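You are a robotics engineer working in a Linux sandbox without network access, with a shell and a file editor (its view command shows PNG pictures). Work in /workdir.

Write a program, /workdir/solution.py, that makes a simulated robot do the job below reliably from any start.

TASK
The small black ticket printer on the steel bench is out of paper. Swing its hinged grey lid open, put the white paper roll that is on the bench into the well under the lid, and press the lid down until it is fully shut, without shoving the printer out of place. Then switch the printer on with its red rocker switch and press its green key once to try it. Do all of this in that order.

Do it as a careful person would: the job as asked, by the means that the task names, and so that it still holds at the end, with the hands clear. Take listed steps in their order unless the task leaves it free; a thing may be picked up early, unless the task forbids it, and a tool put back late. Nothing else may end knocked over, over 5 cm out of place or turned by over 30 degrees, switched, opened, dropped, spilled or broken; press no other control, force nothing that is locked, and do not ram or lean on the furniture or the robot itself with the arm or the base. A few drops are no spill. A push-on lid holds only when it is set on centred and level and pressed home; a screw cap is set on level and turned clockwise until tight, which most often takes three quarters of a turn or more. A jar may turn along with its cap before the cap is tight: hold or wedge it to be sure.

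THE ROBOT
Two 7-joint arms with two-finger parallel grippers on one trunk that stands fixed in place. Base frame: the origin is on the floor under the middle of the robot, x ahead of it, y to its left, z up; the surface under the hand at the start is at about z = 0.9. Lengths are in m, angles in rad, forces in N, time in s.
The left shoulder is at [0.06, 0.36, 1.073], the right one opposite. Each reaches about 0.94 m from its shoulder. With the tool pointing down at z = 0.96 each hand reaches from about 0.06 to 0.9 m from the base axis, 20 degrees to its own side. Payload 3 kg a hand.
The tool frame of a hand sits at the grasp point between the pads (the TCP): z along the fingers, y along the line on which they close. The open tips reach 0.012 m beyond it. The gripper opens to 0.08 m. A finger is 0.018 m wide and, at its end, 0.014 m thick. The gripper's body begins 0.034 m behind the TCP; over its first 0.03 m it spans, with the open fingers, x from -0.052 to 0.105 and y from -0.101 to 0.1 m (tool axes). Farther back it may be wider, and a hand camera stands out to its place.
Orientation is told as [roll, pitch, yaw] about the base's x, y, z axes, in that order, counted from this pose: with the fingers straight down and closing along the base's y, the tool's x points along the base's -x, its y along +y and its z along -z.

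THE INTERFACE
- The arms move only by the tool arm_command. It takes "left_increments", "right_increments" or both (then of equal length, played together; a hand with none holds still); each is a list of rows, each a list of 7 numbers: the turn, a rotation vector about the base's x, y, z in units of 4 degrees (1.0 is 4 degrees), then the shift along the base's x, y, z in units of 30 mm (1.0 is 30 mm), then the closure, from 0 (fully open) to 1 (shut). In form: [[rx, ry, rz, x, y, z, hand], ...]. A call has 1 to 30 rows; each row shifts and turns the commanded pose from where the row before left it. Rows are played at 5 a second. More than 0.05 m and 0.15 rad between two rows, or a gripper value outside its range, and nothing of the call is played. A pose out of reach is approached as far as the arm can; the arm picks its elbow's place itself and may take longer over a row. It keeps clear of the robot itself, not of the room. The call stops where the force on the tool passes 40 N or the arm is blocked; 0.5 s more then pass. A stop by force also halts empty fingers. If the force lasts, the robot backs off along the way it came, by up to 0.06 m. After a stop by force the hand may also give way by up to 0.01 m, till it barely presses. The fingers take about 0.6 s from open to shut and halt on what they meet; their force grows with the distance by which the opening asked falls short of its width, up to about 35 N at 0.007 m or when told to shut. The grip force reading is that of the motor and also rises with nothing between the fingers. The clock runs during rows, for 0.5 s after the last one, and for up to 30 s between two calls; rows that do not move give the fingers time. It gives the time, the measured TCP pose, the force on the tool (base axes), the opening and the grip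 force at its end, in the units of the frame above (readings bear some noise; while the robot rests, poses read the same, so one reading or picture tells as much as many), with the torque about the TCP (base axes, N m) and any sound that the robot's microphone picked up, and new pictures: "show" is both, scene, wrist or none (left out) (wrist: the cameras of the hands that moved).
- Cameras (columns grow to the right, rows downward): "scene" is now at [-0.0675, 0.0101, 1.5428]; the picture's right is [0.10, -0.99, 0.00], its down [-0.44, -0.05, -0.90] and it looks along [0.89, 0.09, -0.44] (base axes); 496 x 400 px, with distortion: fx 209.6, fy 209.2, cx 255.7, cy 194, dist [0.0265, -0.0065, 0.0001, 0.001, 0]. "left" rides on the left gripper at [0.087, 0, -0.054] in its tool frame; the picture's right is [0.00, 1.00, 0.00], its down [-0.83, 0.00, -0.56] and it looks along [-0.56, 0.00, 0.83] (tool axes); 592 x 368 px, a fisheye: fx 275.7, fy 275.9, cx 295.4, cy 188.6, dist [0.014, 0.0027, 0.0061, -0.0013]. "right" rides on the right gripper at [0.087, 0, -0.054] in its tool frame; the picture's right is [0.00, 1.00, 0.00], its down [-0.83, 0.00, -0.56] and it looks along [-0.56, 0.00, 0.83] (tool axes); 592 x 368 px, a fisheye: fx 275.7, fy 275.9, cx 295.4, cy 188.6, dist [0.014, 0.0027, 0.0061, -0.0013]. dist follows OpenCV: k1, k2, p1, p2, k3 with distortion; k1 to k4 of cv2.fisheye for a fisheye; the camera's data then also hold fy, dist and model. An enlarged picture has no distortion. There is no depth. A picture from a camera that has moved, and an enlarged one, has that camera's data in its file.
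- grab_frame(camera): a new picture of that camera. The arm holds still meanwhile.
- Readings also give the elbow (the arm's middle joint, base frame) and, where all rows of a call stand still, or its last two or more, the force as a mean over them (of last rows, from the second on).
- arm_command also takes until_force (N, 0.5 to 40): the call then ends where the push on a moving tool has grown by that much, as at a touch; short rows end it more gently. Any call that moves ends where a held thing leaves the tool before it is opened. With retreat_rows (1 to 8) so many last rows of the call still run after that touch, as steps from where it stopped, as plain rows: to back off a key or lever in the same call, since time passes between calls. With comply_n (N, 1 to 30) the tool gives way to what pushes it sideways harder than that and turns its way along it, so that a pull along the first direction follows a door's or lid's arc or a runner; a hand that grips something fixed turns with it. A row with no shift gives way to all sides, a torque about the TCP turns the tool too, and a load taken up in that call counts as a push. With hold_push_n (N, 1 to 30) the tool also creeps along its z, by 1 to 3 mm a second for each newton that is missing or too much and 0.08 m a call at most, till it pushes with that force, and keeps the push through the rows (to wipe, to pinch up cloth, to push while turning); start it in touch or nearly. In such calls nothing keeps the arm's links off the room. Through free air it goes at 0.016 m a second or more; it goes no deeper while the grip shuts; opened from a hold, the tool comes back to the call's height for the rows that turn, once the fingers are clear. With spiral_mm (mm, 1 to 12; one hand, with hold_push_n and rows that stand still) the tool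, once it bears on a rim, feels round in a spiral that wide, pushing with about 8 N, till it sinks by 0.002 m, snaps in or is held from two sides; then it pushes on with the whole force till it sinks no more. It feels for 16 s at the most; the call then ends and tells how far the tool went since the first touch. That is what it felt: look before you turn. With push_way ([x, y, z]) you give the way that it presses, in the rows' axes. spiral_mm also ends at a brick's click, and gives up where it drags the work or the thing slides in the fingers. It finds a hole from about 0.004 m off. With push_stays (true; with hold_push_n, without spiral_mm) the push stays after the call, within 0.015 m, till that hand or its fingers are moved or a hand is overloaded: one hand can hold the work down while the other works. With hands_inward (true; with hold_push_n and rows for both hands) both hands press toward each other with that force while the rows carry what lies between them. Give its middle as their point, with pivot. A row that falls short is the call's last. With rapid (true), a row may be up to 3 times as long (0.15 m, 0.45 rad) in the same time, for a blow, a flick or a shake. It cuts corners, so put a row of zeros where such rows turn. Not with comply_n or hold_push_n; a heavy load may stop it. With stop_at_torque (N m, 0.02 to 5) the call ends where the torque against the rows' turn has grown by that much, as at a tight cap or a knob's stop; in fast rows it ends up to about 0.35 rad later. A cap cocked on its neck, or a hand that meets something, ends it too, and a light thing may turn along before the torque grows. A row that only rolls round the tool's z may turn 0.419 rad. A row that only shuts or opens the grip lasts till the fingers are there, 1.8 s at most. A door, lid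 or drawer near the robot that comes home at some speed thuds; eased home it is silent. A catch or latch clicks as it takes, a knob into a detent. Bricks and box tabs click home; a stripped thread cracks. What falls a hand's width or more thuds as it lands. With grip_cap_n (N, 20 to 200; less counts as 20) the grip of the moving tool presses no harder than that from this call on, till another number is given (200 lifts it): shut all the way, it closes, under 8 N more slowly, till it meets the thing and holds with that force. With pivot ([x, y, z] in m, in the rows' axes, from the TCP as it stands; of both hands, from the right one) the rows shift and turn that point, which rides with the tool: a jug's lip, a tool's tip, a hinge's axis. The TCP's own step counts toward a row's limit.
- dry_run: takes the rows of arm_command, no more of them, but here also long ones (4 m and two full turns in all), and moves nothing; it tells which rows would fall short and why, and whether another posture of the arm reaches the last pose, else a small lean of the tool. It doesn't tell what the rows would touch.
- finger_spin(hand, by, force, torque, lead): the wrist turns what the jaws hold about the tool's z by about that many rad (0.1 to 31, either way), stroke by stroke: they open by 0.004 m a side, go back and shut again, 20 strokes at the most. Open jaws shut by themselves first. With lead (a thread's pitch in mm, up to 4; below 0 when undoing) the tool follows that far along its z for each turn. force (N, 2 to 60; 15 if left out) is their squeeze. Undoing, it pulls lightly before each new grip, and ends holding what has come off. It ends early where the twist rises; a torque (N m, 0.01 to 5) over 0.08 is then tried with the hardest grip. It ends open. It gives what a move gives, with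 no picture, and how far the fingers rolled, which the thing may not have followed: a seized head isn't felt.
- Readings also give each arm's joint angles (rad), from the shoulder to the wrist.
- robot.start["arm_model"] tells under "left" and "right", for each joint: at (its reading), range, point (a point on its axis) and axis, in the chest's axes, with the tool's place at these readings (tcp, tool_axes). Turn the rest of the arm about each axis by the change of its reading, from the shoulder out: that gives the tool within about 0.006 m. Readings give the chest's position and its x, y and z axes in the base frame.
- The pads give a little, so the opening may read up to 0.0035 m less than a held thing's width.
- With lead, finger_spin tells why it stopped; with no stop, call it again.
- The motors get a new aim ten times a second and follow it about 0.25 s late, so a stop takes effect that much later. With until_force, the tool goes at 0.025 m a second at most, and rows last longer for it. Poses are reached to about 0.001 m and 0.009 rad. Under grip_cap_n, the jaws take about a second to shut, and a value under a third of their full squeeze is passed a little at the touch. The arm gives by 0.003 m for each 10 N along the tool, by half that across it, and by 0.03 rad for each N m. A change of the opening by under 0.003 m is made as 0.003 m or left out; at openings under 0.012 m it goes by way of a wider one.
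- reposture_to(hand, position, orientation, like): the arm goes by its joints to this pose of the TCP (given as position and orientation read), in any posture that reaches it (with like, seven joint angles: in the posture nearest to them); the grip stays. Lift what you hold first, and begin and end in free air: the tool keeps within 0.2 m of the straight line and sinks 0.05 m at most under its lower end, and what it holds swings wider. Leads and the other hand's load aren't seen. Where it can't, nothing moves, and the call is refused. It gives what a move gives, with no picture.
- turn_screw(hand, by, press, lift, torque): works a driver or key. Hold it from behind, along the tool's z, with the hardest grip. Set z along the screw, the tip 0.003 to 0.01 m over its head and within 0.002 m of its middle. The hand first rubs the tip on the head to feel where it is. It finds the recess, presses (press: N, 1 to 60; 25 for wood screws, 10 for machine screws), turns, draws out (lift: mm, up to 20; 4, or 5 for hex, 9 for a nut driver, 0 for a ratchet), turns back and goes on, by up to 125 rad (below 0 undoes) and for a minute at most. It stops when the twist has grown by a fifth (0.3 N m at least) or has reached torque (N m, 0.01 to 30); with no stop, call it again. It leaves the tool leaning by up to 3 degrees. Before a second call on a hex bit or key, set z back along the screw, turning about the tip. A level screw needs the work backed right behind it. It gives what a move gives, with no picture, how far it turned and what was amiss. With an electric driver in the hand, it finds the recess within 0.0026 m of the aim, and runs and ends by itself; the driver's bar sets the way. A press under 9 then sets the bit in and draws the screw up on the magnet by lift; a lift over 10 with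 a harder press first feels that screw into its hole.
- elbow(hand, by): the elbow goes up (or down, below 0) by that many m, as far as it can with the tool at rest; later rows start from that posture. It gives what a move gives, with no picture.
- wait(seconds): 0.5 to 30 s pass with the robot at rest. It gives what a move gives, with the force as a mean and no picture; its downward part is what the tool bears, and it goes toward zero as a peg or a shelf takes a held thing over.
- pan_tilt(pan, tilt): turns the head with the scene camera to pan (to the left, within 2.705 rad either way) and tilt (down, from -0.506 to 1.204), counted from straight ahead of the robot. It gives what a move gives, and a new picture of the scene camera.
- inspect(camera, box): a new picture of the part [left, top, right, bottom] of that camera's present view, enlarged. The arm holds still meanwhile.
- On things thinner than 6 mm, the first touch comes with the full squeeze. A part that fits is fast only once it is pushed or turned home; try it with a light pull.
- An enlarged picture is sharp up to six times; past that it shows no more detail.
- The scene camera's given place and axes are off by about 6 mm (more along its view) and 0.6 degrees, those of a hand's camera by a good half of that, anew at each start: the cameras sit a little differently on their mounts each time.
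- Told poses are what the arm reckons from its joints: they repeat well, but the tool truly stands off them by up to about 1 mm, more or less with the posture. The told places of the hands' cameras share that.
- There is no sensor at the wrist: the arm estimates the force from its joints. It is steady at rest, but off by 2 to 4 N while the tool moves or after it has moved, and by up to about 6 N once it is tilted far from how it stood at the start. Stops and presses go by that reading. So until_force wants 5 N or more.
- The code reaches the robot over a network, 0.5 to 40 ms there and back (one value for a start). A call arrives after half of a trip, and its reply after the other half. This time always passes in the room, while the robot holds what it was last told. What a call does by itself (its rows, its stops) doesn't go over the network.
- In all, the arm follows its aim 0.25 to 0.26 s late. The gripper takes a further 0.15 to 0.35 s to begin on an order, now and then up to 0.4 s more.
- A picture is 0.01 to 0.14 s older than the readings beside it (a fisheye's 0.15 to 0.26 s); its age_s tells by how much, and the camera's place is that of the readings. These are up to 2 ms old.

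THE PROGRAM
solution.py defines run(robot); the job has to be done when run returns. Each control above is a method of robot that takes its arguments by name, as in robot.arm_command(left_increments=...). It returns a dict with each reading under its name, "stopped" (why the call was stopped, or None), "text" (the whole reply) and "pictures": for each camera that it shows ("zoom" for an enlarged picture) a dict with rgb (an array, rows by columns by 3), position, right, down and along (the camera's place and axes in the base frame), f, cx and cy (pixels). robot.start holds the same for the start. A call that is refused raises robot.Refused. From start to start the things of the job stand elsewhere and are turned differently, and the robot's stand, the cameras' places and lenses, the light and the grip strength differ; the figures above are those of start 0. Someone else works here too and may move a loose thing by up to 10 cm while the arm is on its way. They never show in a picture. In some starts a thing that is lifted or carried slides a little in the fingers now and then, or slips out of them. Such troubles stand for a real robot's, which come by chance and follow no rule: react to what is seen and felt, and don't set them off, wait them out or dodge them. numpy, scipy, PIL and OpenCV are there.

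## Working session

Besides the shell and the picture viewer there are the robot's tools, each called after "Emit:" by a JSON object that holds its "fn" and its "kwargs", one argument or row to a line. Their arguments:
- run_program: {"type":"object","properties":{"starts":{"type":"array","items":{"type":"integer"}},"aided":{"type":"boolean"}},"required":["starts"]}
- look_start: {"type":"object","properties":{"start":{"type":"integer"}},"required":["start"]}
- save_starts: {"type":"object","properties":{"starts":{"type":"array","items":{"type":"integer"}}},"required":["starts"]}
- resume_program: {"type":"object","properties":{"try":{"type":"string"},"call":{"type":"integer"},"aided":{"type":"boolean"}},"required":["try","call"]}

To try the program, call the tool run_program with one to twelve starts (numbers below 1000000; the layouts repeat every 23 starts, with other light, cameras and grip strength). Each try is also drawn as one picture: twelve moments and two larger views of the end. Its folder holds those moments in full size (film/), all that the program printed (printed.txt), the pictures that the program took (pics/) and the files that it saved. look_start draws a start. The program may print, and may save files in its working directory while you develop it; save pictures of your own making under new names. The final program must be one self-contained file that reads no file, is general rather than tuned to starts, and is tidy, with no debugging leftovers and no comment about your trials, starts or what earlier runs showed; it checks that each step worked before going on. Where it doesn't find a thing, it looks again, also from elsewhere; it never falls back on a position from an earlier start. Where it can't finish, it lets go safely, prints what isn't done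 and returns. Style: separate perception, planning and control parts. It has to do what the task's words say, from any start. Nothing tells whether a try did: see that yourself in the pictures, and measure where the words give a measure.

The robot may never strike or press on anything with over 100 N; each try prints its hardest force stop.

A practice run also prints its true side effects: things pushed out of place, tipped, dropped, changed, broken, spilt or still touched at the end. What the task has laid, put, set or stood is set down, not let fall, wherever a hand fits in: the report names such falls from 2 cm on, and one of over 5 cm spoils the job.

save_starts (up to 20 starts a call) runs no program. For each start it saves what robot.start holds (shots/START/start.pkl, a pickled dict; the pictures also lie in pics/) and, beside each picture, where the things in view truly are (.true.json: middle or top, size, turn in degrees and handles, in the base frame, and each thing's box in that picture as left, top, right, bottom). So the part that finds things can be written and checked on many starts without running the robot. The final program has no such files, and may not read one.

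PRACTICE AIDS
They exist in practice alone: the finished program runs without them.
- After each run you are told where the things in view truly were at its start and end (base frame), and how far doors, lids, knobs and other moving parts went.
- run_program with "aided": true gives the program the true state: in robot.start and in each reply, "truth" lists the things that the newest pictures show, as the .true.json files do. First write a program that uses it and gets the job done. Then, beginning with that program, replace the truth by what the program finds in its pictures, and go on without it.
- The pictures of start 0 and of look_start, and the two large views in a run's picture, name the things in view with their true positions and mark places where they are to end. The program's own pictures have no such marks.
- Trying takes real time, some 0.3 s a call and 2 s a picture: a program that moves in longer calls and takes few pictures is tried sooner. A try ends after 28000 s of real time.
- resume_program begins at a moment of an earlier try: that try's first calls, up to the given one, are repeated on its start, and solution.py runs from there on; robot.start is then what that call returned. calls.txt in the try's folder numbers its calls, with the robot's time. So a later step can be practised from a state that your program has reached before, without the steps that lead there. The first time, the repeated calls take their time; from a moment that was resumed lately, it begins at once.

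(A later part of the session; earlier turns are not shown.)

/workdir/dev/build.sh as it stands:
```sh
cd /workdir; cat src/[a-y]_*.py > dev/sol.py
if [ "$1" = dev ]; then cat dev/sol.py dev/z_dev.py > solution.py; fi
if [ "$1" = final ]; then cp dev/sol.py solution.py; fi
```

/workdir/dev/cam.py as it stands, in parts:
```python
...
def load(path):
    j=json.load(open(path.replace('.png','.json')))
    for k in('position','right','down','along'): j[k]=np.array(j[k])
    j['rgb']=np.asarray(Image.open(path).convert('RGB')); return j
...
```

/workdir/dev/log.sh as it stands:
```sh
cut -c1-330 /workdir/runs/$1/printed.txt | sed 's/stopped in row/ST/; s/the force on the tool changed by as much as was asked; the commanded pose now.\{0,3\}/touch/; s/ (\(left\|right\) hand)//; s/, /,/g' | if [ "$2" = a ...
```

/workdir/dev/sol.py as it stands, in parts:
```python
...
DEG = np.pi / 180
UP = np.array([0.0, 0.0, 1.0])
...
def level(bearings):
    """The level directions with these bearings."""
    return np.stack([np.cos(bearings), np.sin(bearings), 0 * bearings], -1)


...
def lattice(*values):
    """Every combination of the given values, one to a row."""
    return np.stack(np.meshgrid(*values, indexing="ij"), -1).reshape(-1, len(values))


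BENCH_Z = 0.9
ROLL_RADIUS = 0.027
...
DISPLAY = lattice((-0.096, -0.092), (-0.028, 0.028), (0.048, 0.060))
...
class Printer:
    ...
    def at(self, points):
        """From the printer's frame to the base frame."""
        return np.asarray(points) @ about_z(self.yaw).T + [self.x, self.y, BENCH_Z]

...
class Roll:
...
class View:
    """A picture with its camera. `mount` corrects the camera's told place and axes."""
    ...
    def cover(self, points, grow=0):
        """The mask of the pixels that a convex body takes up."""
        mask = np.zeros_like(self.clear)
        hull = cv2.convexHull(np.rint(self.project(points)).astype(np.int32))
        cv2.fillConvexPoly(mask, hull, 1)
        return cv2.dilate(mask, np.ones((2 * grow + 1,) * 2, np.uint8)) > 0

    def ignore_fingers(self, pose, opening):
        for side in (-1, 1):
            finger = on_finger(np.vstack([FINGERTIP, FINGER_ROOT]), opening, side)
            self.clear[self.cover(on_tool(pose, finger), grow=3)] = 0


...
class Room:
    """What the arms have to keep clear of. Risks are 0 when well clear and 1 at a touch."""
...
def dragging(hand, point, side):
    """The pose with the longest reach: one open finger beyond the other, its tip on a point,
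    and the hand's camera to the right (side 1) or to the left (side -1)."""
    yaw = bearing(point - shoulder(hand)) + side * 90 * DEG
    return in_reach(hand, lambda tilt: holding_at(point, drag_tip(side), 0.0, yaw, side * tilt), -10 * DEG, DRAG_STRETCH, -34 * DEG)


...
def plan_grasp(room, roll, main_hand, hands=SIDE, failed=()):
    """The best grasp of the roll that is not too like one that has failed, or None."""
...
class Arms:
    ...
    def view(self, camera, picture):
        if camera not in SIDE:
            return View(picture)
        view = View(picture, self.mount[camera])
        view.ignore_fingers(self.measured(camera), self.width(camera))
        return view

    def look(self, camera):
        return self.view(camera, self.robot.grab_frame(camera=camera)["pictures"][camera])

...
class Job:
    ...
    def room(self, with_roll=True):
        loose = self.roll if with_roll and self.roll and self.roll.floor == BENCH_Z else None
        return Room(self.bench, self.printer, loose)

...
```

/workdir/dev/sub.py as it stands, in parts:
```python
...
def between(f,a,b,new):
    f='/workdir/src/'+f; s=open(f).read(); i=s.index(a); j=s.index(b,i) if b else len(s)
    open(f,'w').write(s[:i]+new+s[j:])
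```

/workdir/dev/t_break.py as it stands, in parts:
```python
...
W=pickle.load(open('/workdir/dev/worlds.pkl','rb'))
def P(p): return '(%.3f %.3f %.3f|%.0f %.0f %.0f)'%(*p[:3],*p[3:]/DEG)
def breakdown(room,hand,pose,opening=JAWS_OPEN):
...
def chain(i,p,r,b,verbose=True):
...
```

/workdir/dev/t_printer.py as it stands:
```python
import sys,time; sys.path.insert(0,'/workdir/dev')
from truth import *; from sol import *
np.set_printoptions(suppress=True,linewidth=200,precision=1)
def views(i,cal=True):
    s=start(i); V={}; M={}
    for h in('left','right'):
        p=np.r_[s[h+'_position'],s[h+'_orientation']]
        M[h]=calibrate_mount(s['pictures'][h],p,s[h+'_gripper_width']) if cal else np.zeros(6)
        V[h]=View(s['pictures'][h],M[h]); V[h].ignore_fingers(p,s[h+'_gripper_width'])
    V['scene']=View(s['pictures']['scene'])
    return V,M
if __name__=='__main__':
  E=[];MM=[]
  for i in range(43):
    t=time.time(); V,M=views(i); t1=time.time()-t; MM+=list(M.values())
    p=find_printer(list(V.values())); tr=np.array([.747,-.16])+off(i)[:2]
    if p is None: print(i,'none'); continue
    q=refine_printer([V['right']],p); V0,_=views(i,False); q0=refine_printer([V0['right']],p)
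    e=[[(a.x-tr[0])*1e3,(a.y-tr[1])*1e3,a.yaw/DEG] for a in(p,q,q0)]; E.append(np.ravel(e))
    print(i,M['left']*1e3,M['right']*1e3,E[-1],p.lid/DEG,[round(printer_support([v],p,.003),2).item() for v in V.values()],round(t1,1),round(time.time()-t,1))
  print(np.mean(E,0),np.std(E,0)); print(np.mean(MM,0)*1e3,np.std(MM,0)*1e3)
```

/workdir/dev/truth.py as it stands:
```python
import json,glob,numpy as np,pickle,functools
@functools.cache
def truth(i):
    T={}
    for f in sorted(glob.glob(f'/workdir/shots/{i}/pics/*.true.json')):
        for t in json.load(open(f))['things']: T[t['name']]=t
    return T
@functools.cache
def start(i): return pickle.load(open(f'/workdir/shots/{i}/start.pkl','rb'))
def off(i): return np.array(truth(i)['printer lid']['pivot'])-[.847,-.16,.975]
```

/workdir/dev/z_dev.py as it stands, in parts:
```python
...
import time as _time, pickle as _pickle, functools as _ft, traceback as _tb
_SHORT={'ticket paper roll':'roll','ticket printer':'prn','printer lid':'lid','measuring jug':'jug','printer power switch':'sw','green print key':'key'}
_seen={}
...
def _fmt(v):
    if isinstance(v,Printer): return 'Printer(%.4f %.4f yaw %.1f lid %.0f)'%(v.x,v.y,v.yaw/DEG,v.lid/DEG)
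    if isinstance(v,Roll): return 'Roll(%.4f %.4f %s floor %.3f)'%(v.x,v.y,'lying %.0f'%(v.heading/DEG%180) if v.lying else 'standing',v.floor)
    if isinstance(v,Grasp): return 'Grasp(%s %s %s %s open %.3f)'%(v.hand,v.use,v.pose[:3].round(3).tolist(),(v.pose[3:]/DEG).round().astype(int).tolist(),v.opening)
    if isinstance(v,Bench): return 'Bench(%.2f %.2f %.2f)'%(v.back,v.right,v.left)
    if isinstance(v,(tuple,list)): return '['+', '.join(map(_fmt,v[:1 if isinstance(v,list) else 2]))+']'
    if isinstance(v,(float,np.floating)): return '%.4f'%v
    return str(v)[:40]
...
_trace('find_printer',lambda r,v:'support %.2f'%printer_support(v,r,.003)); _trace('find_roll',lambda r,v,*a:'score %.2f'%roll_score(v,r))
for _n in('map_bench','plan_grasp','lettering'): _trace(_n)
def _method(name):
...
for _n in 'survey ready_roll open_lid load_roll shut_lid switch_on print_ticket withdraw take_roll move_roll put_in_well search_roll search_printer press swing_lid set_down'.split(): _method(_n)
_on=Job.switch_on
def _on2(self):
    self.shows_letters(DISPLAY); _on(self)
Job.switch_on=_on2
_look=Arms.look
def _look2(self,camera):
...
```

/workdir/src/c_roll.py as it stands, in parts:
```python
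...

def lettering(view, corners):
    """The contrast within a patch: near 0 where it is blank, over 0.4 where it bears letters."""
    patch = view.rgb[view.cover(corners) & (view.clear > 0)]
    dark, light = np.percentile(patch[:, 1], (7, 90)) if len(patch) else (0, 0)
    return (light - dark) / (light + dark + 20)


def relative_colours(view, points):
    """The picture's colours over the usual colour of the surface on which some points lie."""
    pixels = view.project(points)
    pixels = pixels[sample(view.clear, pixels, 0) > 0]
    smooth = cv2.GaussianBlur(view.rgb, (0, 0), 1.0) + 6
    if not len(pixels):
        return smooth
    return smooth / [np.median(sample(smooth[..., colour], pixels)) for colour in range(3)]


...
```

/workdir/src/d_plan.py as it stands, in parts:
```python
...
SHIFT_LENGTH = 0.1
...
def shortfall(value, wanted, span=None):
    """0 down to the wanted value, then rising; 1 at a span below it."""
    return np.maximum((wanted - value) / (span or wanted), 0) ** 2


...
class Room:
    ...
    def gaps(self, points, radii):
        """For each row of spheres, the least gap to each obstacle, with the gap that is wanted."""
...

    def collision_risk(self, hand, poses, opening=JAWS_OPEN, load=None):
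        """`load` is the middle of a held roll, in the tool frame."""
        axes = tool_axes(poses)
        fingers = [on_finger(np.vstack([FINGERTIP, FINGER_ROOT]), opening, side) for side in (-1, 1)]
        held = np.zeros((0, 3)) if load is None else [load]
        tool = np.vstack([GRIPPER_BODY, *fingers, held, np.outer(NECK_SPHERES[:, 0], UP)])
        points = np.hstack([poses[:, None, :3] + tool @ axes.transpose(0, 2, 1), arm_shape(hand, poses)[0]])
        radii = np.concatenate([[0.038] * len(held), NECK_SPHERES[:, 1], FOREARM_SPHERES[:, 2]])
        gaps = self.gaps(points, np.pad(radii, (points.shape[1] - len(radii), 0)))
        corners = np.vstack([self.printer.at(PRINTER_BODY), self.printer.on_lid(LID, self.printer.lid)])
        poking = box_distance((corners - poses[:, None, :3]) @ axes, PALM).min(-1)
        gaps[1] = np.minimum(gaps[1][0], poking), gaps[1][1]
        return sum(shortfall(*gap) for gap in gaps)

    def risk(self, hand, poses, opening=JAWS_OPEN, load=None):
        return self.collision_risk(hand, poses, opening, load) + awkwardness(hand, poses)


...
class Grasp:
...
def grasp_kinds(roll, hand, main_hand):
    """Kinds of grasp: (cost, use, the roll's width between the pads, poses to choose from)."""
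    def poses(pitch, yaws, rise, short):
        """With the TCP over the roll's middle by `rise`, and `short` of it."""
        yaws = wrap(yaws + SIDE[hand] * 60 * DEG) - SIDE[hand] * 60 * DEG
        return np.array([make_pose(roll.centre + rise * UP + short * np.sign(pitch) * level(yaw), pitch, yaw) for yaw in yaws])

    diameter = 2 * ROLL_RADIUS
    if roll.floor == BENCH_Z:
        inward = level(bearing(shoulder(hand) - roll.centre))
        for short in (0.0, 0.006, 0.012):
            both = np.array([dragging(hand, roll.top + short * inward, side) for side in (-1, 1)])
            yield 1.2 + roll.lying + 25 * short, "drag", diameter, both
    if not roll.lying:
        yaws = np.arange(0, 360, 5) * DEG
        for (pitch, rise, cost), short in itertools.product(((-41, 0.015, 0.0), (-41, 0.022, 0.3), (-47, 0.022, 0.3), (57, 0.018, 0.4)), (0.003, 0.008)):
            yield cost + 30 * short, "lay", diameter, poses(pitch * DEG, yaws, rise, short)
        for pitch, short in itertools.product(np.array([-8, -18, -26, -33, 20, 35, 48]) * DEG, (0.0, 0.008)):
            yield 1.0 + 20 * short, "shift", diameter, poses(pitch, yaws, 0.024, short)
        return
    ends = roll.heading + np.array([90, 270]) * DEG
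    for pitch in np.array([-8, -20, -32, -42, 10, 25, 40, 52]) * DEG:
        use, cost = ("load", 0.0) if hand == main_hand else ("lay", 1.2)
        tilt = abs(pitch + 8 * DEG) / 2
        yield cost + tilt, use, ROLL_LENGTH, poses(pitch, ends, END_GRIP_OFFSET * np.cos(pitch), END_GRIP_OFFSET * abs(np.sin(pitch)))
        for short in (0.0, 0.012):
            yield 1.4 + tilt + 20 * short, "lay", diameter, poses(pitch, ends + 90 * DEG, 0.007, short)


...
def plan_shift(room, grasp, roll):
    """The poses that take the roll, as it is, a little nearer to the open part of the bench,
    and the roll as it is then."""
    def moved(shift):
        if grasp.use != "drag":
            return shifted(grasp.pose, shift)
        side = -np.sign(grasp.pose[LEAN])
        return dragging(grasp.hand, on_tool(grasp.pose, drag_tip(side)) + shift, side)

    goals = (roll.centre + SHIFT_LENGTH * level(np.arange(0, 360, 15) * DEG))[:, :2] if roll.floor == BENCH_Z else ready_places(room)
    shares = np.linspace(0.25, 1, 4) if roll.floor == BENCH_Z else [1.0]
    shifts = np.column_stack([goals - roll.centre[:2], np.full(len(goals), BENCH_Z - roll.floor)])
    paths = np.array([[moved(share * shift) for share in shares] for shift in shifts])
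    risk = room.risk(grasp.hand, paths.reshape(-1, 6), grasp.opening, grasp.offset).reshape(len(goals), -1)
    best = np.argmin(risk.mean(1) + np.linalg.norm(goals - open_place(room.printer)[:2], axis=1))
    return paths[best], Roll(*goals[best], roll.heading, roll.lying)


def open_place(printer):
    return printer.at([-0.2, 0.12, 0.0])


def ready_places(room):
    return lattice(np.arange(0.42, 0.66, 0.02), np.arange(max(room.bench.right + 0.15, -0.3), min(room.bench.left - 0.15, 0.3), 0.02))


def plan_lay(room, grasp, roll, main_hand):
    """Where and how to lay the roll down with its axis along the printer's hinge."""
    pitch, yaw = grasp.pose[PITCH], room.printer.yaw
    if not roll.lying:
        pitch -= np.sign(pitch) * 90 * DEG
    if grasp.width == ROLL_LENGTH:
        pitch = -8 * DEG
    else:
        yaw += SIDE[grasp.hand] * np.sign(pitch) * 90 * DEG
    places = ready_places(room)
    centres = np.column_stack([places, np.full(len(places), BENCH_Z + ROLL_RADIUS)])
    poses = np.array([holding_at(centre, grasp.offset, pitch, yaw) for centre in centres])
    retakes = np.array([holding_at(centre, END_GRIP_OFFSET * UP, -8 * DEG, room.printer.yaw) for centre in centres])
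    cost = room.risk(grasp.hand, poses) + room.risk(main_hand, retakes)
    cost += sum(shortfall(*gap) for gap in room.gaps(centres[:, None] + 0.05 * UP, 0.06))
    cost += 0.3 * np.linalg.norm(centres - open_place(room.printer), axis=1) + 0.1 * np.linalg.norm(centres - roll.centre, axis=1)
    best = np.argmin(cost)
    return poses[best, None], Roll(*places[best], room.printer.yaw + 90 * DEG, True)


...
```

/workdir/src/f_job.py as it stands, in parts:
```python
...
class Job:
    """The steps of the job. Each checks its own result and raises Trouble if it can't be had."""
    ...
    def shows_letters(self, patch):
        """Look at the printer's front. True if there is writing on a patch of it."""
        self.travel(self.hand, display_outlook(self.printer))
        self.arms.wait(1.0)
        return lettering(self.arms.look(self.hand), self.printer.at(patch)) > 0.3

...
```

```bash
cd /workdir && python - <<'EOF'
import sys; sys.path.insert(0,'dev'); from sub import sub, between
between('c_roll.py','def lettering','def relative_colours','''def lettering_shows(view, corners):
    """True if a patch bears light and dark marks, as the lit display and a ticket do."""
    patch = view.rgb[view.cover(corners) & (view.clear > 0)]
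    return len(patch) > 0 and np.ptp(np.percentile(patch[:, 1], (7, 90))) > 60


''')
sub('f_job.py',('return lettering(self.arms.look(self.hand), self.printer.at(patch)) > 0.3','return lettering_shows(self.arms.look(self.hand), self.printer.at(patch))'))
s=open('dev/z_dev.py').read().replace("'lettering'","'lettering_shows'")
s=s.replace("""_on=Job.switch_on
def _on2(self):
    self.shows_letters(DISPLAY); _on(self)
Job.switch_on=_on2
""","""_mb=map_bench
def map_bench(views,printer,roll):
    b=_mb(views,printer,roll); _pickle.dump((vars(printer),roll and vars(roll),vars(b)),open('world.pkl','wb')); return b
""").replace("_SHORT={","""_print=print; _logf=open('log.txt','w')
def print(*a):
    _print(*a,file=_logf,flush=True)
    if str(a[0]).startswith(('The roll','Stopped','Not done','Traceback')): _print(*a)
_SHORT={""").replace("    if isinstance(v,(float,np.floating))","    if isinstance(v,np.ndarray): return str(v.round(3).tolist())[:60]\n    if isinstance(v,(float,np.floating))")
open('dev/z_dev.py','w').write(s)
EOF
sed -i 's|/printed.txt|/log.txt|' dev/log.sh; bash dev/build.sh; cd dev; cat > t_19.py <<'EOF'
from t_break import *; from cam import load; import glob
from t_printer import views
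V,M=views(19); d='/workdir/runs/016_start19/'
pics=sorted(glob.glob(d+'pics/*.png')); print(pics[:6])
k=pickle.load(open(d+'look_003.pkl','rb')); v=View(load(pics[3]),k['mount']); v.ignore_fingers(k['measured'],k['width'])
VV=[V['left'],V['right'],v,View(load(pics[4]))]
p=Printer(.7974,-.1632,0); r=Roll(.9738,.1245); b=map_bench(VV,p,r); room=Room(b,p)
pickle.dump((p,r,b),open('w19.pkl','wb'))
r=Roll(.9469,.0317); g=plan_grasp(room,r,'right'); 
for a in range(150,260,15):
    pose=dragging('left',r.top+.1*level(np.array(a*DEG)),1); print(a,P(pose),breakdown(room,'left',pose))
EOF
python t_19.py
```

```text
['/workdir/runs/016_start19/pics/000_left.png', '/workdir/runs/016_start19/pics/000_right.png', '/workdir/runs/016_start19/pics/000_scene.png', '/workdir/runs/016_start19/pics/003_left.png', '/workdir/runs/016_start19/pics/004_scene.png', '/workdir/runs/016_start19/pics/008_left.png']
150 (0.821 0.095 0.964|-10 0 71) body  | fing  | neck  | arm  | wz 1.152 s 0.688 roll 0 bend 59 tw 90 risk 0.00+0.03
165 (0.812 0.072 0.964|-10 0 69) body  | fing  | neck  | arm  | wz 1.152 s 0.687 roll 0 bend 59 tw 90 risk 0.00+0.02
180 (0.809 0.048 0.964|-10 0 67) body  | fing  | neck  | arm  | wz 1.152 s 0.693 roll 0 bend 60 tw 90 risk 0.00+0.04
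195 (0.813 0.023 0.964|-10 0 66) body  | fing  | neck  | arm  | wz 1.152 s 0.707 roll 0 bend 65 tw 90 risk 0.00+0.14
210 (0.823 -0.001 0.960|-16 0 65) body p23 | fing  | neck  | arm  | wz 1.134 s 0.705 roll 0 bend 56 tw 90 risk 0.00+0.08
225 (0.839 -0.021 0.954|-23 0 64) body p14 | fing b23 | neck  | arm  | wz 1.111 s 0.707 roll 0 bend 48 tw 90 risk 0.01+0.13
240 (0.862 -0.037 0.947|-34 0 64) body p-1,b21 | fing b7 | neck  | arm  | wz 1.069 s 0.706 roll 0 bend 34 tw 90 risk 1.22+0.12
255 (0.886 -0.047 0.947|-34 0 64) body p2,b21 | fing b7 | neck  | arm  | wz 1.069 s 0.732 roll 0 bend 43 tw 90 risk 0.92+4.50
```

```bash
cd /workdir && python - <<'EOF'
import sys; sys.path.insert(0,'dev'); from sub import sub, between
between('d_plan.py','    goals = (roll.centre + SHIFT','def open_place','''    if roll.floor == BENCH_Z:
        shifts = SHIFT_LENGTH * level(np.arange(0, 360, 15) * DEG)[:, None] * np.linspace(0.25, 1, 4)[:, None]
    else:
        shifts = (ready_places(room) - [roll.x, roll.y, roll.floor])[:, None]
    paths = np.array([[moved(shift) for shift in way] for way in shifts])
    centres = roll.centre + shifts
    cost = room.risk(grasp.hand, paths.reshape(-1, 6), grasp.opening).reshape(len(paths), -1).mean(1)
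    cost += room.crowding(centres, ROLL_RADIUS) + np.linalg.norm(centres[:, -1] - open_place(room.printer), axis=1)
    best = np.argmin(cost)
    return paths[best], Roll(*centres[best, -1, :2], roll.heading, roll.lying)


''')
sub('d_plan.py',('''    return lattice(np.arange(0.42, 0.66, 0.02), np.arange(max(room.bench.right + 0.15, -0.3), min(room.bench.left - 0.15, 0.3), 0.02))
''','''    ys = np.arange(max(room.bench.right + 0.15, -0.3), min(room.bench.left - 0.15, 0.3), 0.02)
    return lattice(np.arange(0.42, 0.66, 0.02), ys, (BENCH_Z,))
'''),
('''    places = ready_places(room)
    centres = np.column_stack([places, np.full(len(places), BENCH_Z + ROLL_RADIUS)])
''','''    centres = ready_places(room) + ROLL_RADIUS * UP
'''),
('''    cost += sum(shortfall(*gap) for gap in room.gaps(centres[:, None] + 0.05 * UP, 0.06))
''','''    cost += room.crowding(centres[:, None] + 0.05 * UP, 0.06)
'''),('Roll(*places[best], room','Roll(*centres[best, :2], room'),
('''    def collision_risk(''','''    def crowding(self, points, radius):
        return sum(shortfall(*gap) for gap in self.gaps(points, radius))

    def collision_risk('''))
EOF
bash dev/build.sh dev; cd dev; python - <<'EOF'
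import sys; sys.path.insert(0,'/workdir/dev')
from t_break import *
chain(19,*pickle.load(open('w19.pkl','rb')))
for i in (7,30,42): chain(i,*W[i])
EOF
```

```text
19 roll 0.974 0.124 l drag (0.924 0.137 0.948|-32 0 76) 0.080 body c4,b26 | fing b10 | neck  | arm c27 | wz 1.077 s 0.708 roll 0 bend 37 tw 90 risk 0.80+0.18 t0.1
19 roll 0.887 0.074 l lay (0.884 0.074 0.945|0 -41 5) 0.080 body b14 | fing  | neck  | arm c28 | wz 1.065 s 0.679 roll 37 bend 27 tw 51 risk 0.00+0.01 t0.1
7 roll 0.950 0.062 l drag (0.900 0.078 0.950|-30 0 71) 0.080 body w12 | fing b13 | neck  | arm  | wz 1.085 s 0.707 roll 0 bend 39 tw 90 risk 0.15+0.13 t0.1
7 roll 0.850 0.062 r lay (0.847 0.062 0.945|0 -41 0) 0.080 body p12,b14 | fing  | neck  | arm  | wz 1.066 s 0.703 roll 35 bend 35 tw -53 risk 0.05+0.06 t0.1
30 roll 0.957 0.065 l drag (0.907 0.081 0.948|-32 0 72) 0.080 body w8,b26 | fing w26,b10 | neck  | arm  | wz 1.077 s 0.708 roll 0 bend 37 tw 90 risk 0.40+0.19 t0.1
30 roll 0.857 0.065 l lay (0.855 0.067 0.945|0 -41 -50) 0.080 body b14 | fing  | neck  | arm  | wz 1.075 s 0.658 roll 45 bend 28 tw -63 risk 0.00+0.00 t0.1
42 roll 0.964 0.125 l drag (0.913 0.138 0.951|-28 0 75) 0.080 body  | fing b16 | neck  | arm  | wz 1.092 s 0.707 roll 0 bend 42 tw 90 risk 0.00+0.14 t0.1
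42 roll 0.867 0.099 l lay (0.864 0.097 0.945|0 -41 30) 0.080 body b14 | fing  | neck  | arm c28 | wz 1.091 s 0.681 roll 46 bend 46 tw 80 risk 0.01+0.01 t0.1
```

Emit:
{"fn": "run_program", "kwargs": {
  "starts": [0,1,4,5,9,11,13,14,16,17,18,20],
  "aided": true
}}

```text
start 0: the program ran to its end; ended at 141 s after 101 calls; force stops 0; side effects: none; picture: runs/017_start0/film.png
truly, at the start (base frame, m): printer lid middle [0.78, -0.16, 0.979], turned to -0.0 degrees (shut 0.0, open 100.0); ticket paper roll middle [0.538, 0.011, 0.93], turned -85.0 degrees; printer power switch middle [0.684, -0.125, 0.975], turned to 8.0 degrees (shut 8.0, open -8.0); green print key middle [0.684, -0.19, 0.974], slid to -0.0 (shut 0.0, open 0.004); measuring jug middle [0.57, 0.235, 0.972], turned -110.0 degrees; ticket printer middle [0.747, -0.16, 0.937], turned -90.0 degrees
truly, at the end (base frame, m): printer lid middle [0.781, -0.159, 0.979], turned to -0.0 degrees (shut 0.0, open 100.0); ticket paper roll middle [0.787, -0.157, 0.938], turned -180.0 degrees; printer power switch middle [0.685, -0.125, 0.975], turned to -8.0 degrees (shut 8.0, open -8.0); green print key middle [0.685, -0.19, 0.974], slid to -0.0 (shut 0.0, open 0.004); measuring jug middle [0.57, 0.235, 0.972], turned -110.0 degrees; pine disinfectant bottle middle [0.695, 0.39, 0.934], turned 74.0 degrees; microfibre cloth middle [0.342, 0.513, 0.903], its own corners [[0.231, 0.628, 0.903], [0.226, 0.41, 0.904], [0.446, 0.403, 0.903], [0.451, 0.621, 0.904]], 100% lying open; pine disinfectant bottle middle [0.709, 0.461, 0.934], turned -106.0 degrees
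truly, parts that move: printer lid turns from 0 (shut) to 100 (open) degrees: -0 at the start, -0 to 97.8 on the way, -0 at the end; printer power switch turns from 8 (shut) to -8 (open) degrees: 8 at the start, -8 to 8 on the way, -8 at the end; green print key slides from 0 (shut) to 4 (open) mm: -0 at the start, -0 to 4 on the way, -0 at the end; price checker switch turns from 8 (shut) to -8 (open) degrees: -8 at the start, -8 to -8 on the way, -8 at the end
The roll is loaded, the printer is on, and it has printed a ticket.

start 1: the program ran to its end; ended at 146 s after 103 calls; force stops 0; side effects: none; picture: runs/017_start1/film.png
truly, at the start (base frame, m): printer lid middle [0.78, -0.11, 0.979], turned to -0.0 degrees (shut 0.0, open 100.0); ticket paper roll middle [0.858, 0.03, 0.93], turned -127.0 degrees; printer roll well top [0.785, -0.11, 0.911], turned -90.0 degrees; printer power switch middle [0.684, -0.075, 0.975], turned to 8.0 degrees (shut 8.0, open -8.0); green print key middle [0.684, -0.14, 0.974], slid to -0.0 (shut 0.0, open 0.004); measuring jug middle [0.57, 0.285, 0.972], turned -110.0 degrees
truly, at the end (base frame, m): printer lid middle [0.781, -0.111, 0.979], turned to -0.0 degrees (shut 0.0, open 100.0); ticket paper roll middle [0.787, -0.114, 0.938], turned 0.0 degrees; printer power switch middle [0.686, -0.076, 0.975], turned to -8.0 degrees (shut 8.0, open -8.0); green print key middle [0.685, -0.141, 0.974], slid to -0.0 (shut 0.0, open 0.004); measuring jug middle [0.57, 0.285, 0.972], turned -110.0 degrees; pine disinfectant bottle middle [0.695, 0.44, 0.934], turned 74.0 degrees
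truly, parts that move: printer lid turns from 0 (shut) to 100 (open) degrees: -0 at the start, -0 to 99 on the way, -0 at the end; printer power switch turns from 8 (shut) to -8 (open) degrees: 8 at the start, -8 to 8 on the way, -8 at the end; green print key slides from 0 (shut) to 4 (open) mm: -0 at the start, -0 to 4 on the way, -0 at the end; price checker switch turns from 8 (shut) to -8 (open) degrees: -8 at the start, -8 to -8 on the way, -8 at the end
The roll is loaded, the printer is on, and it has printed a ticket.

start 4: the program ran to its end; ended at 141 s after 101 calls; force stops 0; side effects: none; picture: runs/017_start4/film.png
truly, at the start (base frame, m): printer lid middle [0.78, -0.16, 0.979], turned to -0.0 degrees (shut 0.0, open 100.0); ticket paper roll middle [0.726, 0.071, 0.93], turned -170.0 degrees; printer roll well top [0.785, -0.16, 0.911], turned -90.0 degrees; printer power switch middle [0.684, -0.125, 0.975], turned to 8.0 degrees (shut 8.0, open -8.0); green print key middle [0.684, -0.19, 0.974], slid to -0.0 (shut 0.0, open 0.004); measuring jug middle [0.57, 0.235, 0.972], turned -110.0 degrees; ticket printer middle [0.747, -0.16, 0.937], turned -90.0 degrees
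truly, at the end (base frame, m): printer lid middle [0.781, -0.16, 0.979], turned to -0.0 degrees (shut 0.0, open 100.0); ticket paper roll middle [0.786, -0.158, 0.938], turned -180.0 degrees; printer power switch middle [0.685, -0.124, 0.975], turned to -8.0 degrees (shut 8.0, open -8.0); green print key middle [0.684, -0.189, 0.974], slid to -0.0 (shut 0.0, open 0.004); measuring jug middle [0.57, 0.235, 0.972], turned -110.0 degrees; pine disinfectant bottle middle [0.695, 0.39, 0.934], turned 74.0 degrees; microfibre cloth middle [0.342, 0.513, 0.903], its own corners [[0.231, 0.628, 0.903], [0.226, 0.41, 0.904], [0.446, 0.403, 0.903], [0.451, 0.621, 0.904]], 100% lying open; pine disinfectant bottle middle [0.709, 0.461, 0.934], turned -106.0 degrees
truly, parts that move: printer lid turns from 0 (shut) to 100 (open) degrees: -0 at the start, -0 to 98.7 on the way, -0 at the end; printer power switch turns from 8 (shut) to -8 (open) degrees: 8 at the start, -8 to 8 on the way, -8 at the end; green print key slides from 0 (shut) to 4 (open) mm: -0 at the start, -0 to 4 on the way, -0 at the end; price checker switch turns from 8 (shut) to -8 (open) degrees: -8 at the start, -8 to -8 on the way, -8 at the end
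The roll is loaded, the printer is on, and it has printed a ticket.

start 5: the program ran to its end; ended at 144 s after 101 calls; force stops 0; side effects: none; picture: runs/017_start5/film.png
truly, at the start (base frame, m): printer lid middle [0.78, -0.16, 0.979], turned to -0.0 degrees (shut 0.0, open 100.0); ticket paper roll middle [0.787, 0.077, 0.93], turned 55.0 degrees; printer power switch middle [0.684, -0.125, 0.975], turned to 8.0 degrees (shut 8.0, open -8.0); green print key middle [0.684, -0.19, 0.974], slid to -0.0 (shut 0.0, open 0.004); measuring jug middle [0.57, 0.235, 0.972], turned -110.0 degrees; price checker switch middle [0.947, 0.205, 1.12], turned to -8.0 degrees (shut 8.0, open -8.0); pine disinfectant bottle middle [0.695, 0.389, 0.934], turned 74.0 degrees; cream cap middle [0.882, 0.41, 1.079], turned -116.0 degrees; ticket printer middle [0.747, -0.16, 0.937], turned -90.0 degrees; ticket printer plug middle [0.969, -0.31, 1.06], turned -90.0 degrees
truly, at the end (base frame, m): printer lid middle [0.782, -0.16, 0.979], turned to -0.0 degrees (shut 0.0, open 100.0); ticket paper roll middle [0.788, -0.159, 0.938], turned -1.0 degrees; printer power switch middle [0.686, -0.125, 0.975], turned to -8.0 degrees (shut 8.0, open -8.0); green print key middle [0.685, -0.19, 0.974], slid to -0.0 (shut 0.0, open 0.004); measuring jug middle [0.57, 0.235, 0.972], turned -110.0 degrees; pine disinfectant bottle middle [0.695, 0.389, 0.934], turned 74.0 degrees; microfibre cloth middle [0.342, 0.513, 0.903], its own corners [[0.232, 0.627, 0.903], [0.226, 0.41, 0.904], [0.446, 0.403, 0.903], [0.451, 0.621, 0.904]], 100% lying open; pine disinfectant bottle middle [0.709, 0.461, 0.934], turned -106.0 degrees
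truly, parts that move: printer lid turns from 0 (shut) to 100 (open) degrees: -0 at the start, -0 to 96.9 on the way, -0 at the end; printer power switch turns from 8 (shut) to -8 (open) degrees: 8 at the start, -8 to 8 on the way, -8 at the end; green print key slides from 0 (shut) to 4 (open) mm: -0 at the start, -0 to 4 on the way, -0 at the end; price checker switch turns from 8 (shut) to -8 (open) degrees: -8 at the start, -8 to -8 on the way, -8 at the end
The roll is loaded, the printer is on, and it has printed a ticket.

start 9: the program ran to its end; ended at 139 s after 101 calls; force stops 0; side effects: none; picture: runs/017_start9/film.png
truly, at the start (base frame, m): printer lid middle [0.78, -0.06, 0.979], turned to -0.0 degrees (shut 0.0, open 100.0); ticket paper roll middle [0.648, 0.085, 0.93], turned 109.0 degrees; printer power switch middle [0.684, -0.025, 0.975], turned to 8.0 degrees (shut 8.0, open -8.0); green print key middle [0.684, -0.09, 0.974], slid to -0.0 (shut 0.0, open 0.004); measuring jug middle [0.57, 0.335, 0.972], turned -110.0 degrees; ticket printer middle [0.747, -0.06, 0.937], turned -90.0 degrees; price checker switch middle [0.947, 0.305, 1.12], turned to -8.0 degrees (shut 8.0, open -8.0); pine disinfectant bottle middle [0.695, 0.49, 0.934], turned 74.0 degrees
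truly, at the end (base frame, m): printer lid middle [0.781, -0.062, 0.979], turned to -0.0 degrees (shut 0.0, open 100.0); ticket paper roll middle [0.788, -0.063, 0.937], turned -1.0 degrees; printer power switch middle [0.685, -0.025, 0.975], turned to -8.0 degrees (shut 8.0, open -8.0); green print key middle [0.684, -0.09, 0.974], slid to -0.0 (shut 0.0, open 0.004); measuring jug middle [0.57, 0.335, 0.972], turned -110.0 degrees; pine disinfectant bottle middle [0.695, 0.49, 0.934], turned 74.0 degrees
truly, parts that move: printer lid turns from 0 (shut) to 100 (open) degrees: -0 at the start, -0 to 98.1 on the way, -0 at the end; printer power switch turns from 8 (shut) to -8 (open) degrees: 8 at the start, -8 to 8 on the way, -8 at the end; green print key slides from 0 (shut) to 4 (open) mm: -0 at the start, -0 to 4 on the way, -0 at the end; price checker switch turns from 8 (shut) to -8 (open) degrees: -8 at the start, -8 to -8 on the way, -8 at the end
The roll is loaded, the printer is on, and it has printed a ticket.

start 11: the program ran to its end; ended at 150 s after 103 calls; force stops 0; side effects: none; picture: runs/017_start11/film.png
truly, at the start (base frame, m): printer lid middle [0.78, -0.11, 0.979], turned to -0.0 degrees (shut 0.0, open 100.0); ticket paper roll middle [0.858, 0.011, 0.93], turned 42.0 degrees; printer power switch middle [0.684, -0.075, 0.975], turned to 8.0 degrees (shut 8.0, open -8.0); green print key middle [0.684, -0.14, 0.974], slid to -0.0 (shut 0.0, open 0.004); measuring jug middle [0.57, 0.285, 0.972], turned -110.0 degrees; ticket printer middle [0.747, -0.11, 0.937], turned -90.0 degrees
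truly, at the end (base frame, m): printer lid middle [0.782, -0.112, 0.979], turned to -0.0 degrees (shut 0.0, open 100.0); ticket paper roll middle [0.787, -0.113, 0.938], turned 178.0 degrees; printer power switch middle [0.686, -0.075, 0.975], turned to -8.0 degrees (shut 8.0, open -8.0); green print key middle [0.685, -0.14, 0.974], slid to -0.0 (shut 0.0, open 0.004); measuring jug middle [0.57, 0.285, 0.972], turned -110.0 degrees; pine disinfectant bottle middle [0.695, 0.44, 0.934], turned 74.0 degrees
truly, parts that move: printer lid turns from 0 (shut) to 100 (open) degrees: -0 at the start, -0 to 97.5 on the way, -0 at the end; printer power switch turns from 8 (shut) to -8 (open) degrees: 8 at the start, -8 to 8 on the way, -8 at the end; green print key slides from 0 (shut) to 4 (open) mm: -0 at the start, -0 to 4 on the way, -0 at the end; price checker switch turns from 8 (shut) to -8 (open) degrees: -8 at the start, -8 to -8 on the way, -8 at the end
The roll is loaded, the printer is on, and it has printed a ticket.

start 13: the program ran to its end; ended at 137 s after 101 calls; force stops 0; side effects: none; picture: runs/017_start13/film.png
truly, at the start (base frame, m): printer lid middle [0.78, -0.16, 0.979], turned to -0.0 degrees (shut 0.0, open 100.0); ticket paper roll middle [0.59, -0.096, 0.93], turned -167.0 degrees; printer power switch middle [0.684, -0.125, 0.975], turned to 8.0 degrees (shut 8.0, open -8.0); green print key middle [0.684, -0.19, 0.974], slid to -0.0 (shut 0.0, open 0.004); measuring jug middle [0.57, 0.235, 0.972], turned -110.0 degrees; ticket printer middle [0.747, -0.16, 0.937], turned -90.0 degrees; price checker switch middle [0.947, 0.205, 1.12], turned to -8.0 degrees (shut 8.0, open -8.0)
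truly, at the end (base frame, m): printer lid middle [0.782, -0.159, 0.979], turned to -0.0 degrees (shut 0.0, open 100.0); ticket paper roll middle [0.786, -0.158, 0.938], turned 179.0 degrees; printer power switch middle [0.686, -0.124, 0.975], turned to -8.0 degrees (shut 8.0, open -8.0); green print key middle [0.686, -0.189, 0.974], slid to -0.0 (shut 0.0, open 0.004); measuring jug middle [0.57, 0.235, 0.972], turned -110.0 degrees; pine disinfectant bottle middle [0.695, 0.39, 0.934], turned 74.0 degrees; microfibre cloth middle [0.342, 0.513, 0.903], its own corners [[0.231, 0.628, 0.903], [0.226, 0.41, 0.904], [0.446, 0.403, 0.903], [0.451, 0.621, 0.904]], 100% lying open; pine disinfectant bottle middle [0.709, 0.461, 0.934], turned -106.0 degrees
truly, parts that move: printer lid turns from 0 (shut) to 100 (open) degrees: -0 at the start, -0 to 97.4 on the way, -0 at the end; printer power switch turns from 8 (shut) to -8 (open) degrees: 8 at the start, -8 to 8 on the way, -8 at the end; green print key slides from 0 (shut) to 4 (open) mm: -0 at the start, -0 to 4 on the way, -0 at the end; price checker switch turns from 8 (shut) to -8 (open) degrees: -8 at the start, -8 to -8 on the way, -8 at the end
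The roll is loaded, the printer is on, and it has printed a ticket.

start 14: the program ran to its end; ended at 140 s after 101 calls; force stops 0; side effects: none; picture: runs/017_start14/film.png
truly, at the start (base frame, m): printer lid middle [0.78, -0.06, 0.979], turned to -0.0 degrees (shut 0.0, open 100.0); ticket paper roll middle [0.581, 0.018, 0.93], turned 19.0 degrees; printer power switch middle [0.684, -0.025, 0.975], turned to 8.0 degrees (shut 8.0, open -8.0); green print key middle [0.684, -0.09, 0.974], slid to -0.0 (shut 0.0, open 0.004); measuring jug middle [0.57, 0.335, 0.972], turned -110.0 degrees
truly, at the end (base frame, m): printer lid middle [0.782, -0.062, 0.979], turned to -0.0 degrees (shut 0.0, open 100.0); ticket paper roll middle [0.786, -0.062, 0.938], turned -2.0 degrees; printer power switch middle [0.686, -0.026, 0.975], turned to -8.0 degrees (shut 8.0, open -8.0); green print key middle [0.685, -0.091, 0.974], slid to -0.0 (shut 0.0, open 0.004); measuring jug middle [0.57, 0.335, 0.972], turned -110.0 degrees; pine disinfectant bottle middle [0.695, 0.489, 0.934], turned 74.0 degrees
truly, parts that move: printer lid turns from 0 (shut) to 100 (open) degrees: -0 at the start, -0 to 96.3 on the way, -0 at the end; printer power switch turns from 8 (shut) to -8 (open) degrees: 8 at the start, -8 to 8 on the way, -8 at the end; green print key slides from 0 (shut) to 4 (open) mm: -0 at the start, -0 to 4 on the way, -0 at the end; price checker switch turns from 8 (shut) to -8 (open) degrees: -8 at the start, -8 to -8 on the way, -8 at the end
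The roll is loaded, the printer is on, and it has printed a ticket.

start 16: the program ran to its end; ended at 143 s after 101 calls; force stops 0; side effects: none; picture: runs/017_start16/film.png
truly, at the start (base frame, m): printer lid middle [0.78, -0.11, 0.979], turned to -0.0 degrees (shut 0.0, open 100.0); ticket paper roll middle [0.654, 0.09, 0.93], turned 102.0 degrees; printer power switch middle [0.684, -0.075, 0.975], turned to 8.0 degrees (shut 8.0, open -8.0); green print key middle [0.684, -0.14, 0.974], slid to -0.0 (shut 0.0, open 0.004); measuring jug middle [0.57, 0.285, 0.972], turned -110.0 degrees; pine disinfectant bottle middle [0.695, 0.439, 0.934], turned 74.0 degrees; price checker switch middle [0.947, 0.255, 1.12], turned to -8.0 degrees (shut 8.0, open -8.0); cream cap middle [0.778, 0.416, 0.934], turned 74.0 degrees; cream cap middle [0.882, 0.46, 1.079], turned -116.0 degrees; pine disinfectant bottle middle [0.709, 0.511, 0.934], turned -106.0 degrees; ticket printer middle [0.747, -0.11, 0.937], turned -90.0 degrees
truly, at the end (base frame, m): printer lid middle [0.782, -0.109, 0.979], turned to -0.0 degrees (shut 0.0, open 100.0); ticket paper roll middle [0.788, -0.109, 0.938], turned 0.0 degrees; printer power switch middle [0.686, -0.074, 0.975], turned to -8.0 degrees (shut 8.0, open -8.0); green print key middle [0.686, -0.139, 0.974], slid to -0.0 (shut 0.0, open 0.004); measuring jug middle [0.57, 0.285, 0.972], turned -110.0 degrees; pine disinfectant bottle middle [0.695, 0.439, 0.934], turned 74.0 degrees
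truly, parts that move: printer lid turns from 0 (shut) to 100 (open) degrees: -0 at the start, -0 to 96.8 on the way, -0 at the end; printer power switch turns from 8 (shut) to -8 (open) degrees: 8 at the start, -8 to 8 on the way, -8 at the end; green print key slides from 0 (shut) to 4 (open) mm: -0 at the start, -0 to 4 on the way, -0 at the end; price checker switch turns from 8 (shut) to -8 (open) degrees: -8 at the start, -8 to -8 on the way, -8 at the end
The roll is loaded, the printer is on, and it has printed a ticket.

start 17: the program ran to its end; ended at 141 s after 101 calls; force stops 0; side effects: none; picture: runs/017_start17/film.png
truly, at the start (base frame, m): printer lid middle [0.78, -0.11, 0.979], turned to -0.0 degrees (shut 0.0, open 100.0); ticket paper roll middle [0.541, 0.073, 0.93], turned -156.0 degrees; printer power switch middle [0.684, -0.075, 0.975], turned to 8.0 degrees (shut 8.0, open -8.0); green print key middle [0.684, -0.14, 0.974], slid to -0.0 (shut 0.0, open 0.004); measuring jug middle [0.57, 0.285, 0.972], turned -110.0 degrees
truly, at the end (base frame, m): printer lid middle [0.781, -0.111, 0.979], turned to -0.0 degrees (shut 0.0, open 100.0); ticket paper roll middle [0.785, -0.111, 0.938], turned 180.0 degrees; printer power switch middle [0.685, -0.075, 0.975], turned to -8.0 degrees (shut 8.0, open -8.0); green print key middle [0.685, -0.14, 0.974], slid to -0.0 (shut 0.0, open 0.004); measuring jug middle [0.57, 0.285, 0.972], turned -110.0 degrees; pine disinfectant bottle middle [0.695, 0.439, 0.934], turned 74.0 degrees
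truly, parts that move: printer lid turns from 0 (shut) to 100 (open) degrees: -0 at the start, -0 to 97.7 on the way, -0 at the end; printer power switch turns from 8 (shut) to -8 (open) degrees: 8 at the start, -8 to 8 on the way, -8 at the end; green print key slides from 0 (shut) to 4 (open) mm: -0 at the start, -0 to 4 on the way, -0 at the end; price checker switch turns from 8 (shut) to -8 (open) degrees: -8 at the start, -8 to -8 on the way, -8 at the end
The roll is loaded, the printer is on, and it has printed a ticket.

start 18: the program ran to its end; ended at 144 s after 104 calls; force stops 0; side effects: none; picture: runs/017_start18/film.png
truly, at the start (base frame, m): printer lid middle [0.78, -0.16, 0.979], turned to -0.0 degrees (shut 0.0, open 100.0); ticket paper roll middle [0.703, 0.048, 0.93], turned 167.0 degrees; printer power switch middle [0.684, -0.125, 0.975], turned to 8.0 degrees (shut 8.0, open -8.0); green print key middle [0.684, -0.19, 0.974], slid to -0.0 (shut 0.0, open 0.004); measuring jug middle [0.57, 0.235, 0.972], turned -110.0 degrees; ticket printer middle [0.747, -0.16, 0.937], turned -90.0 degrees
truly, at the end (base frame, m): printer lid middle [0.783, -0.161, 0.979], turned to -0.0 degrees (shut 0.0, open 100.0); ticket paper roll middle [0.787, -0.162, 0.938], turned -1.0 degrees; printer power switch middle [0.687, -0.125, 0.975], turned to -8.0 degrees (shut 8.0, open -8.0); green print key middle [0.686, -0.19, 0.974], slid to -0.0 (shut 0.0, open 0.004); measuring jug middle [0.57, 0.235, 0.972], turned -110.0 degrees; pine disinfectant bottle middle [0.695, 0.389, 0.934], turned 74.0 degrees; microfibre cloth middle [0.342, 0.513, 0.903], its own corners [[0.232, 0.627, 0.903], [0.226, 0.41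, 0.904], [0.446, 0.403, 0.903], [0.451, 0.621, 0.904]], 100% lying open; pine disinfectant bottle middle [0.709, 0.461, 0.934], turned -106.0 degrees
truly, parts that move: printer lid turns from 0 (shut) to 100 (open) degrees: -0 at the start, -0 to 95.7 on the way, -0 at the end; printer power switch turns from 8 (shut) to -8 (open) degrees: 8 at the start, -8 to 8 on the way, -8 at the end; green print key slides from 0 (shut) to 4 (open) mm: -0 at the start, -0 to 4 on the way, -0 at the end; price checker switch turns from 8 (shut) to -8 (open) degrees: -8 at the start, -8 to -8 on the way, -8 at the end
The roll is loaded, the printer is on, and it has printed a ticket.

start 20: the program ran to its end; ended at 144 s after 101 calls; force stops 0; side effects: none; picture: runs/017_start20/film.png
truly, at the start (base frame, m): printer lid middle [0.78, -0.16, 0.979], turned to -0.0 degrees (shut 0.0, open 100.0); ticket paper roll middle [0.536, 0.066, 0.93], turned -123.0 degrees; printer power switch middle [0.684, -0.125, 0.975], turned to 8.0 degrees (shut 8.0, open -8.0); green print key middle [0.684, -0.19, 0.974], slid to -0.0 (shut 0.0, open 0.004); measuring jug middle [0.57, 0.235, 0.972], turned -110.0 degrees; price checker switch middle [0.947, 0.205, 1.12], turned to -8.0 degrees (shut 8.0, open -8.0)
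truly, at the end (base frame, m): printer lid middle [0.781, -0.161, 0.979], turned to -0.0 degrees (shut 0.0, open 100.0); ticket paper roll middle [0.797, -0.162, 0.938], turned 179.0 degrees; printer power switch middle [0.685, -0.126, 0.975], turned to -8.0 degrees (shut 8.0, open -8.0); green print key middle [0.685, -0.191, 0.974], slid to -0.0 (shut 0.0, open 0.004); measuring jug middle [0.57, 0.235, 0.972], turned -110.0 degrees; pine disinfectant bottle middle [0.695, 0.389, 0.934], turned 74.0 degrees; microfibre cloth middle [0.342, 0.513, 0.903], its own corners [[0.232, 0.627, 0.903], [0.226, 0.41, 0.904], [0.446, 0.403, 0.903], [0.451, 0.621, 0.904]], 100% lying open; pine disinfectant bottle middle [0.709, 0.461, 0.934], turned -106.0 degrees
truly, parts that move: printer lid turns from 0 (shut) to 100 (open) degrees: -0 at the start, -0 to 97.7 on the way, -0 at the end; printer power switch turns from 8 (shut) to -8 (open) degrees: 8 at the start, -8 to 8 on the way, -8 at the end; green print key slides from 0 (shut) to 4 (open) mm: -0 at the start, -0 to 4 on the way, -0 at the end; price checker switch turns from 8 (shut) to -8 (open) degrees: -8 at the start, -8 to -8 on the way, -8 at the end
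The roll is loaded, the printer is on, and it has printed a ticket.
```

```bash
cd /workdir && cat > dev/scan.py <<'EOF'
import sys,glob,re
for d in sorted(glob.glob('/workdir/runs/%s_*'%sys.argv[1]),key=lambda s:int(s.split('start')[1])):
    try: L=open(d+'/log.txt').read()
    except OSError: continue
    n=int(d.split('start')[1])
    takes=re.findall(r'== (?:move_roll|put_in_well) Grasp\((\w)\w+ (\w+)',L)
    print(n,'L%d'%(n%23),'takes',L.count('== take_roll'),' '.join(a+b for a,b in takes),'| outl',' '.join(re.findall(r'> outline (\S+)',L)),'| roll',' '.join(re.findall(r'find_roll .*score (\S+)',L)),'| none',len(re.findall(r'> \w+ None',L)),
      '| lid',' '.join(re.findall(r'find_printer .* lid (\d+)',L)),'| press',' '.join(re.findall(r'end press \[(\S+),',L)),'| left',L.count('left the tool'),'dry',L.count(' dry '),'oor',L.count('out of reach'),'rep',L.count(' rep '),'sw',max(abs(int(s)) for s in re.findall(r' sw(-?\d+) ',L)),set(re.findall(r'heard: (\w+)',L)))
EOF
python dev/scan.py 017
```

```text
0 L0 takes 2 rlay rload | outl 0.98 1.00 | roll 1.23 1.21 1.25 1.00 1.00 | none 0 | lid 1 0 96 96 0 0 | press 0.0003 -0.0003 -0.0030 | left 0 dry 0 oor 0 rep 0 sw 50 {'click'}
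1 L1 takes 2 llay rload | outl 0.97 1.00 | roll 1.21 1.21 1.00 1.00 1.00 | none 0 | lid 0 0 95 98 0 0 | press -0.0002 -0.0011 -0.0035 | left 0 dry 0 oor 0 rep 0 sw 30 {'click'}
4 L4 takes 2 rlay rload | outl 0.88 1.00 | roll 1.20 1.17 1.16 1.00 0.98 | none 0 | lid 0 0 95 98 0 0 | press 0.0003 -0.0002 -0.0028 | left 0 dry 0 oor 0 rep 0 sw 23 {'click'}
5 L5 takes 2 rlay rload | outl 0.85 1.00 | roll 1.20 1.10 0.99 0.99 0.95 | none 0 | lid 0 0 94 96 0 0 | press -0.0005 -0.0015 -0.0035 | left 0 dry 0 oor 0 rep 0 sw 17 {'click'}
9 L9 takes 2 rlay rload | outl 0.97 1.00 | roll 1.18 1.21 1.00 1.00 0.99 | none 0 | lid 0 0 97 97 0 0 | press 0.0001 -0.0011 -0.0033 | left 0 dry 0 oor 0 rep 0 sw 35 {'click'}
11 L11 takes 2 llay rload | outl 0.95 1.00 | roll 1.04 1.13 0.99 1.00 1.00 | none 0 | lid 0 0 94 96 0 0 | press -0.0007 -0.0017 -0.0039 | left 0 dry 0 oor 0 rep 0 sw 32 {'click'}
13 L13 takes 2 rlay rload | outl 0.98 1.00 | roll 1.23 1.22 0.99 1.00 0.99 | none 0 | lid 0 0 96 97 0 0 | press -0.0003 -0.0014 -0.0034 | left 0 dry 0 oor 0 rep 0 sw 36 {'click'}
14 L14 takes 2 rlay rload | outl 0.95 1.00 | roll 1.22 1.21 0.99 1.00 1.00 | none 0 | lid 0 0 93 93 0 0 | press -0.0010 -0.0017 -0.0043 | left 0 dry 0 oor 0 rep 0 sw 42 {'click'}
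16 L16 takes 2 rlay rload | outl 0.93 1.00 | roll 1.22 1.06 1.00 1.00 0.97 | none 0 | lid 0 0 94 94 0 0 | press -0.0005 -0.0012 -0.0032 | left 0 dry 0 oor 0 rep 0 sw 12 {'click'}
17 L17 takes 2 rlay rload | outl 0.98 1.00 | roll 1.22 1.17 1.21 1.00 0.99 | none 0 | lid 0 0 95 96 0 0 | press 0.0000 -0.0008 -0.0034 | left 0 dry 0 oor 0 rep 0 sw 43 {'click'}
18 L18 takes 3 rlay rload | outl 0.90 1.00 | roll 1.23 1.19 1.00 1.00 0.64 0.98 | none 0 | lid 0 0 93 94 0 0 | press -0.0003 -0.0011 -0.0033 | left 0 dry 0 oor 0 rep 0 sw 25 {'click'}
20 L20 takes 2 rlay rload | outl 1.00 1.00 | roll 1.23 1.22 1.00 1.00 0.99 | none 0 | lid 0 0 95 96 0 0 | press -0.0004 -0.0010 -0.0035 | left 0 dry 0 oor 0 rep 0 sw 40 {'click'}
```

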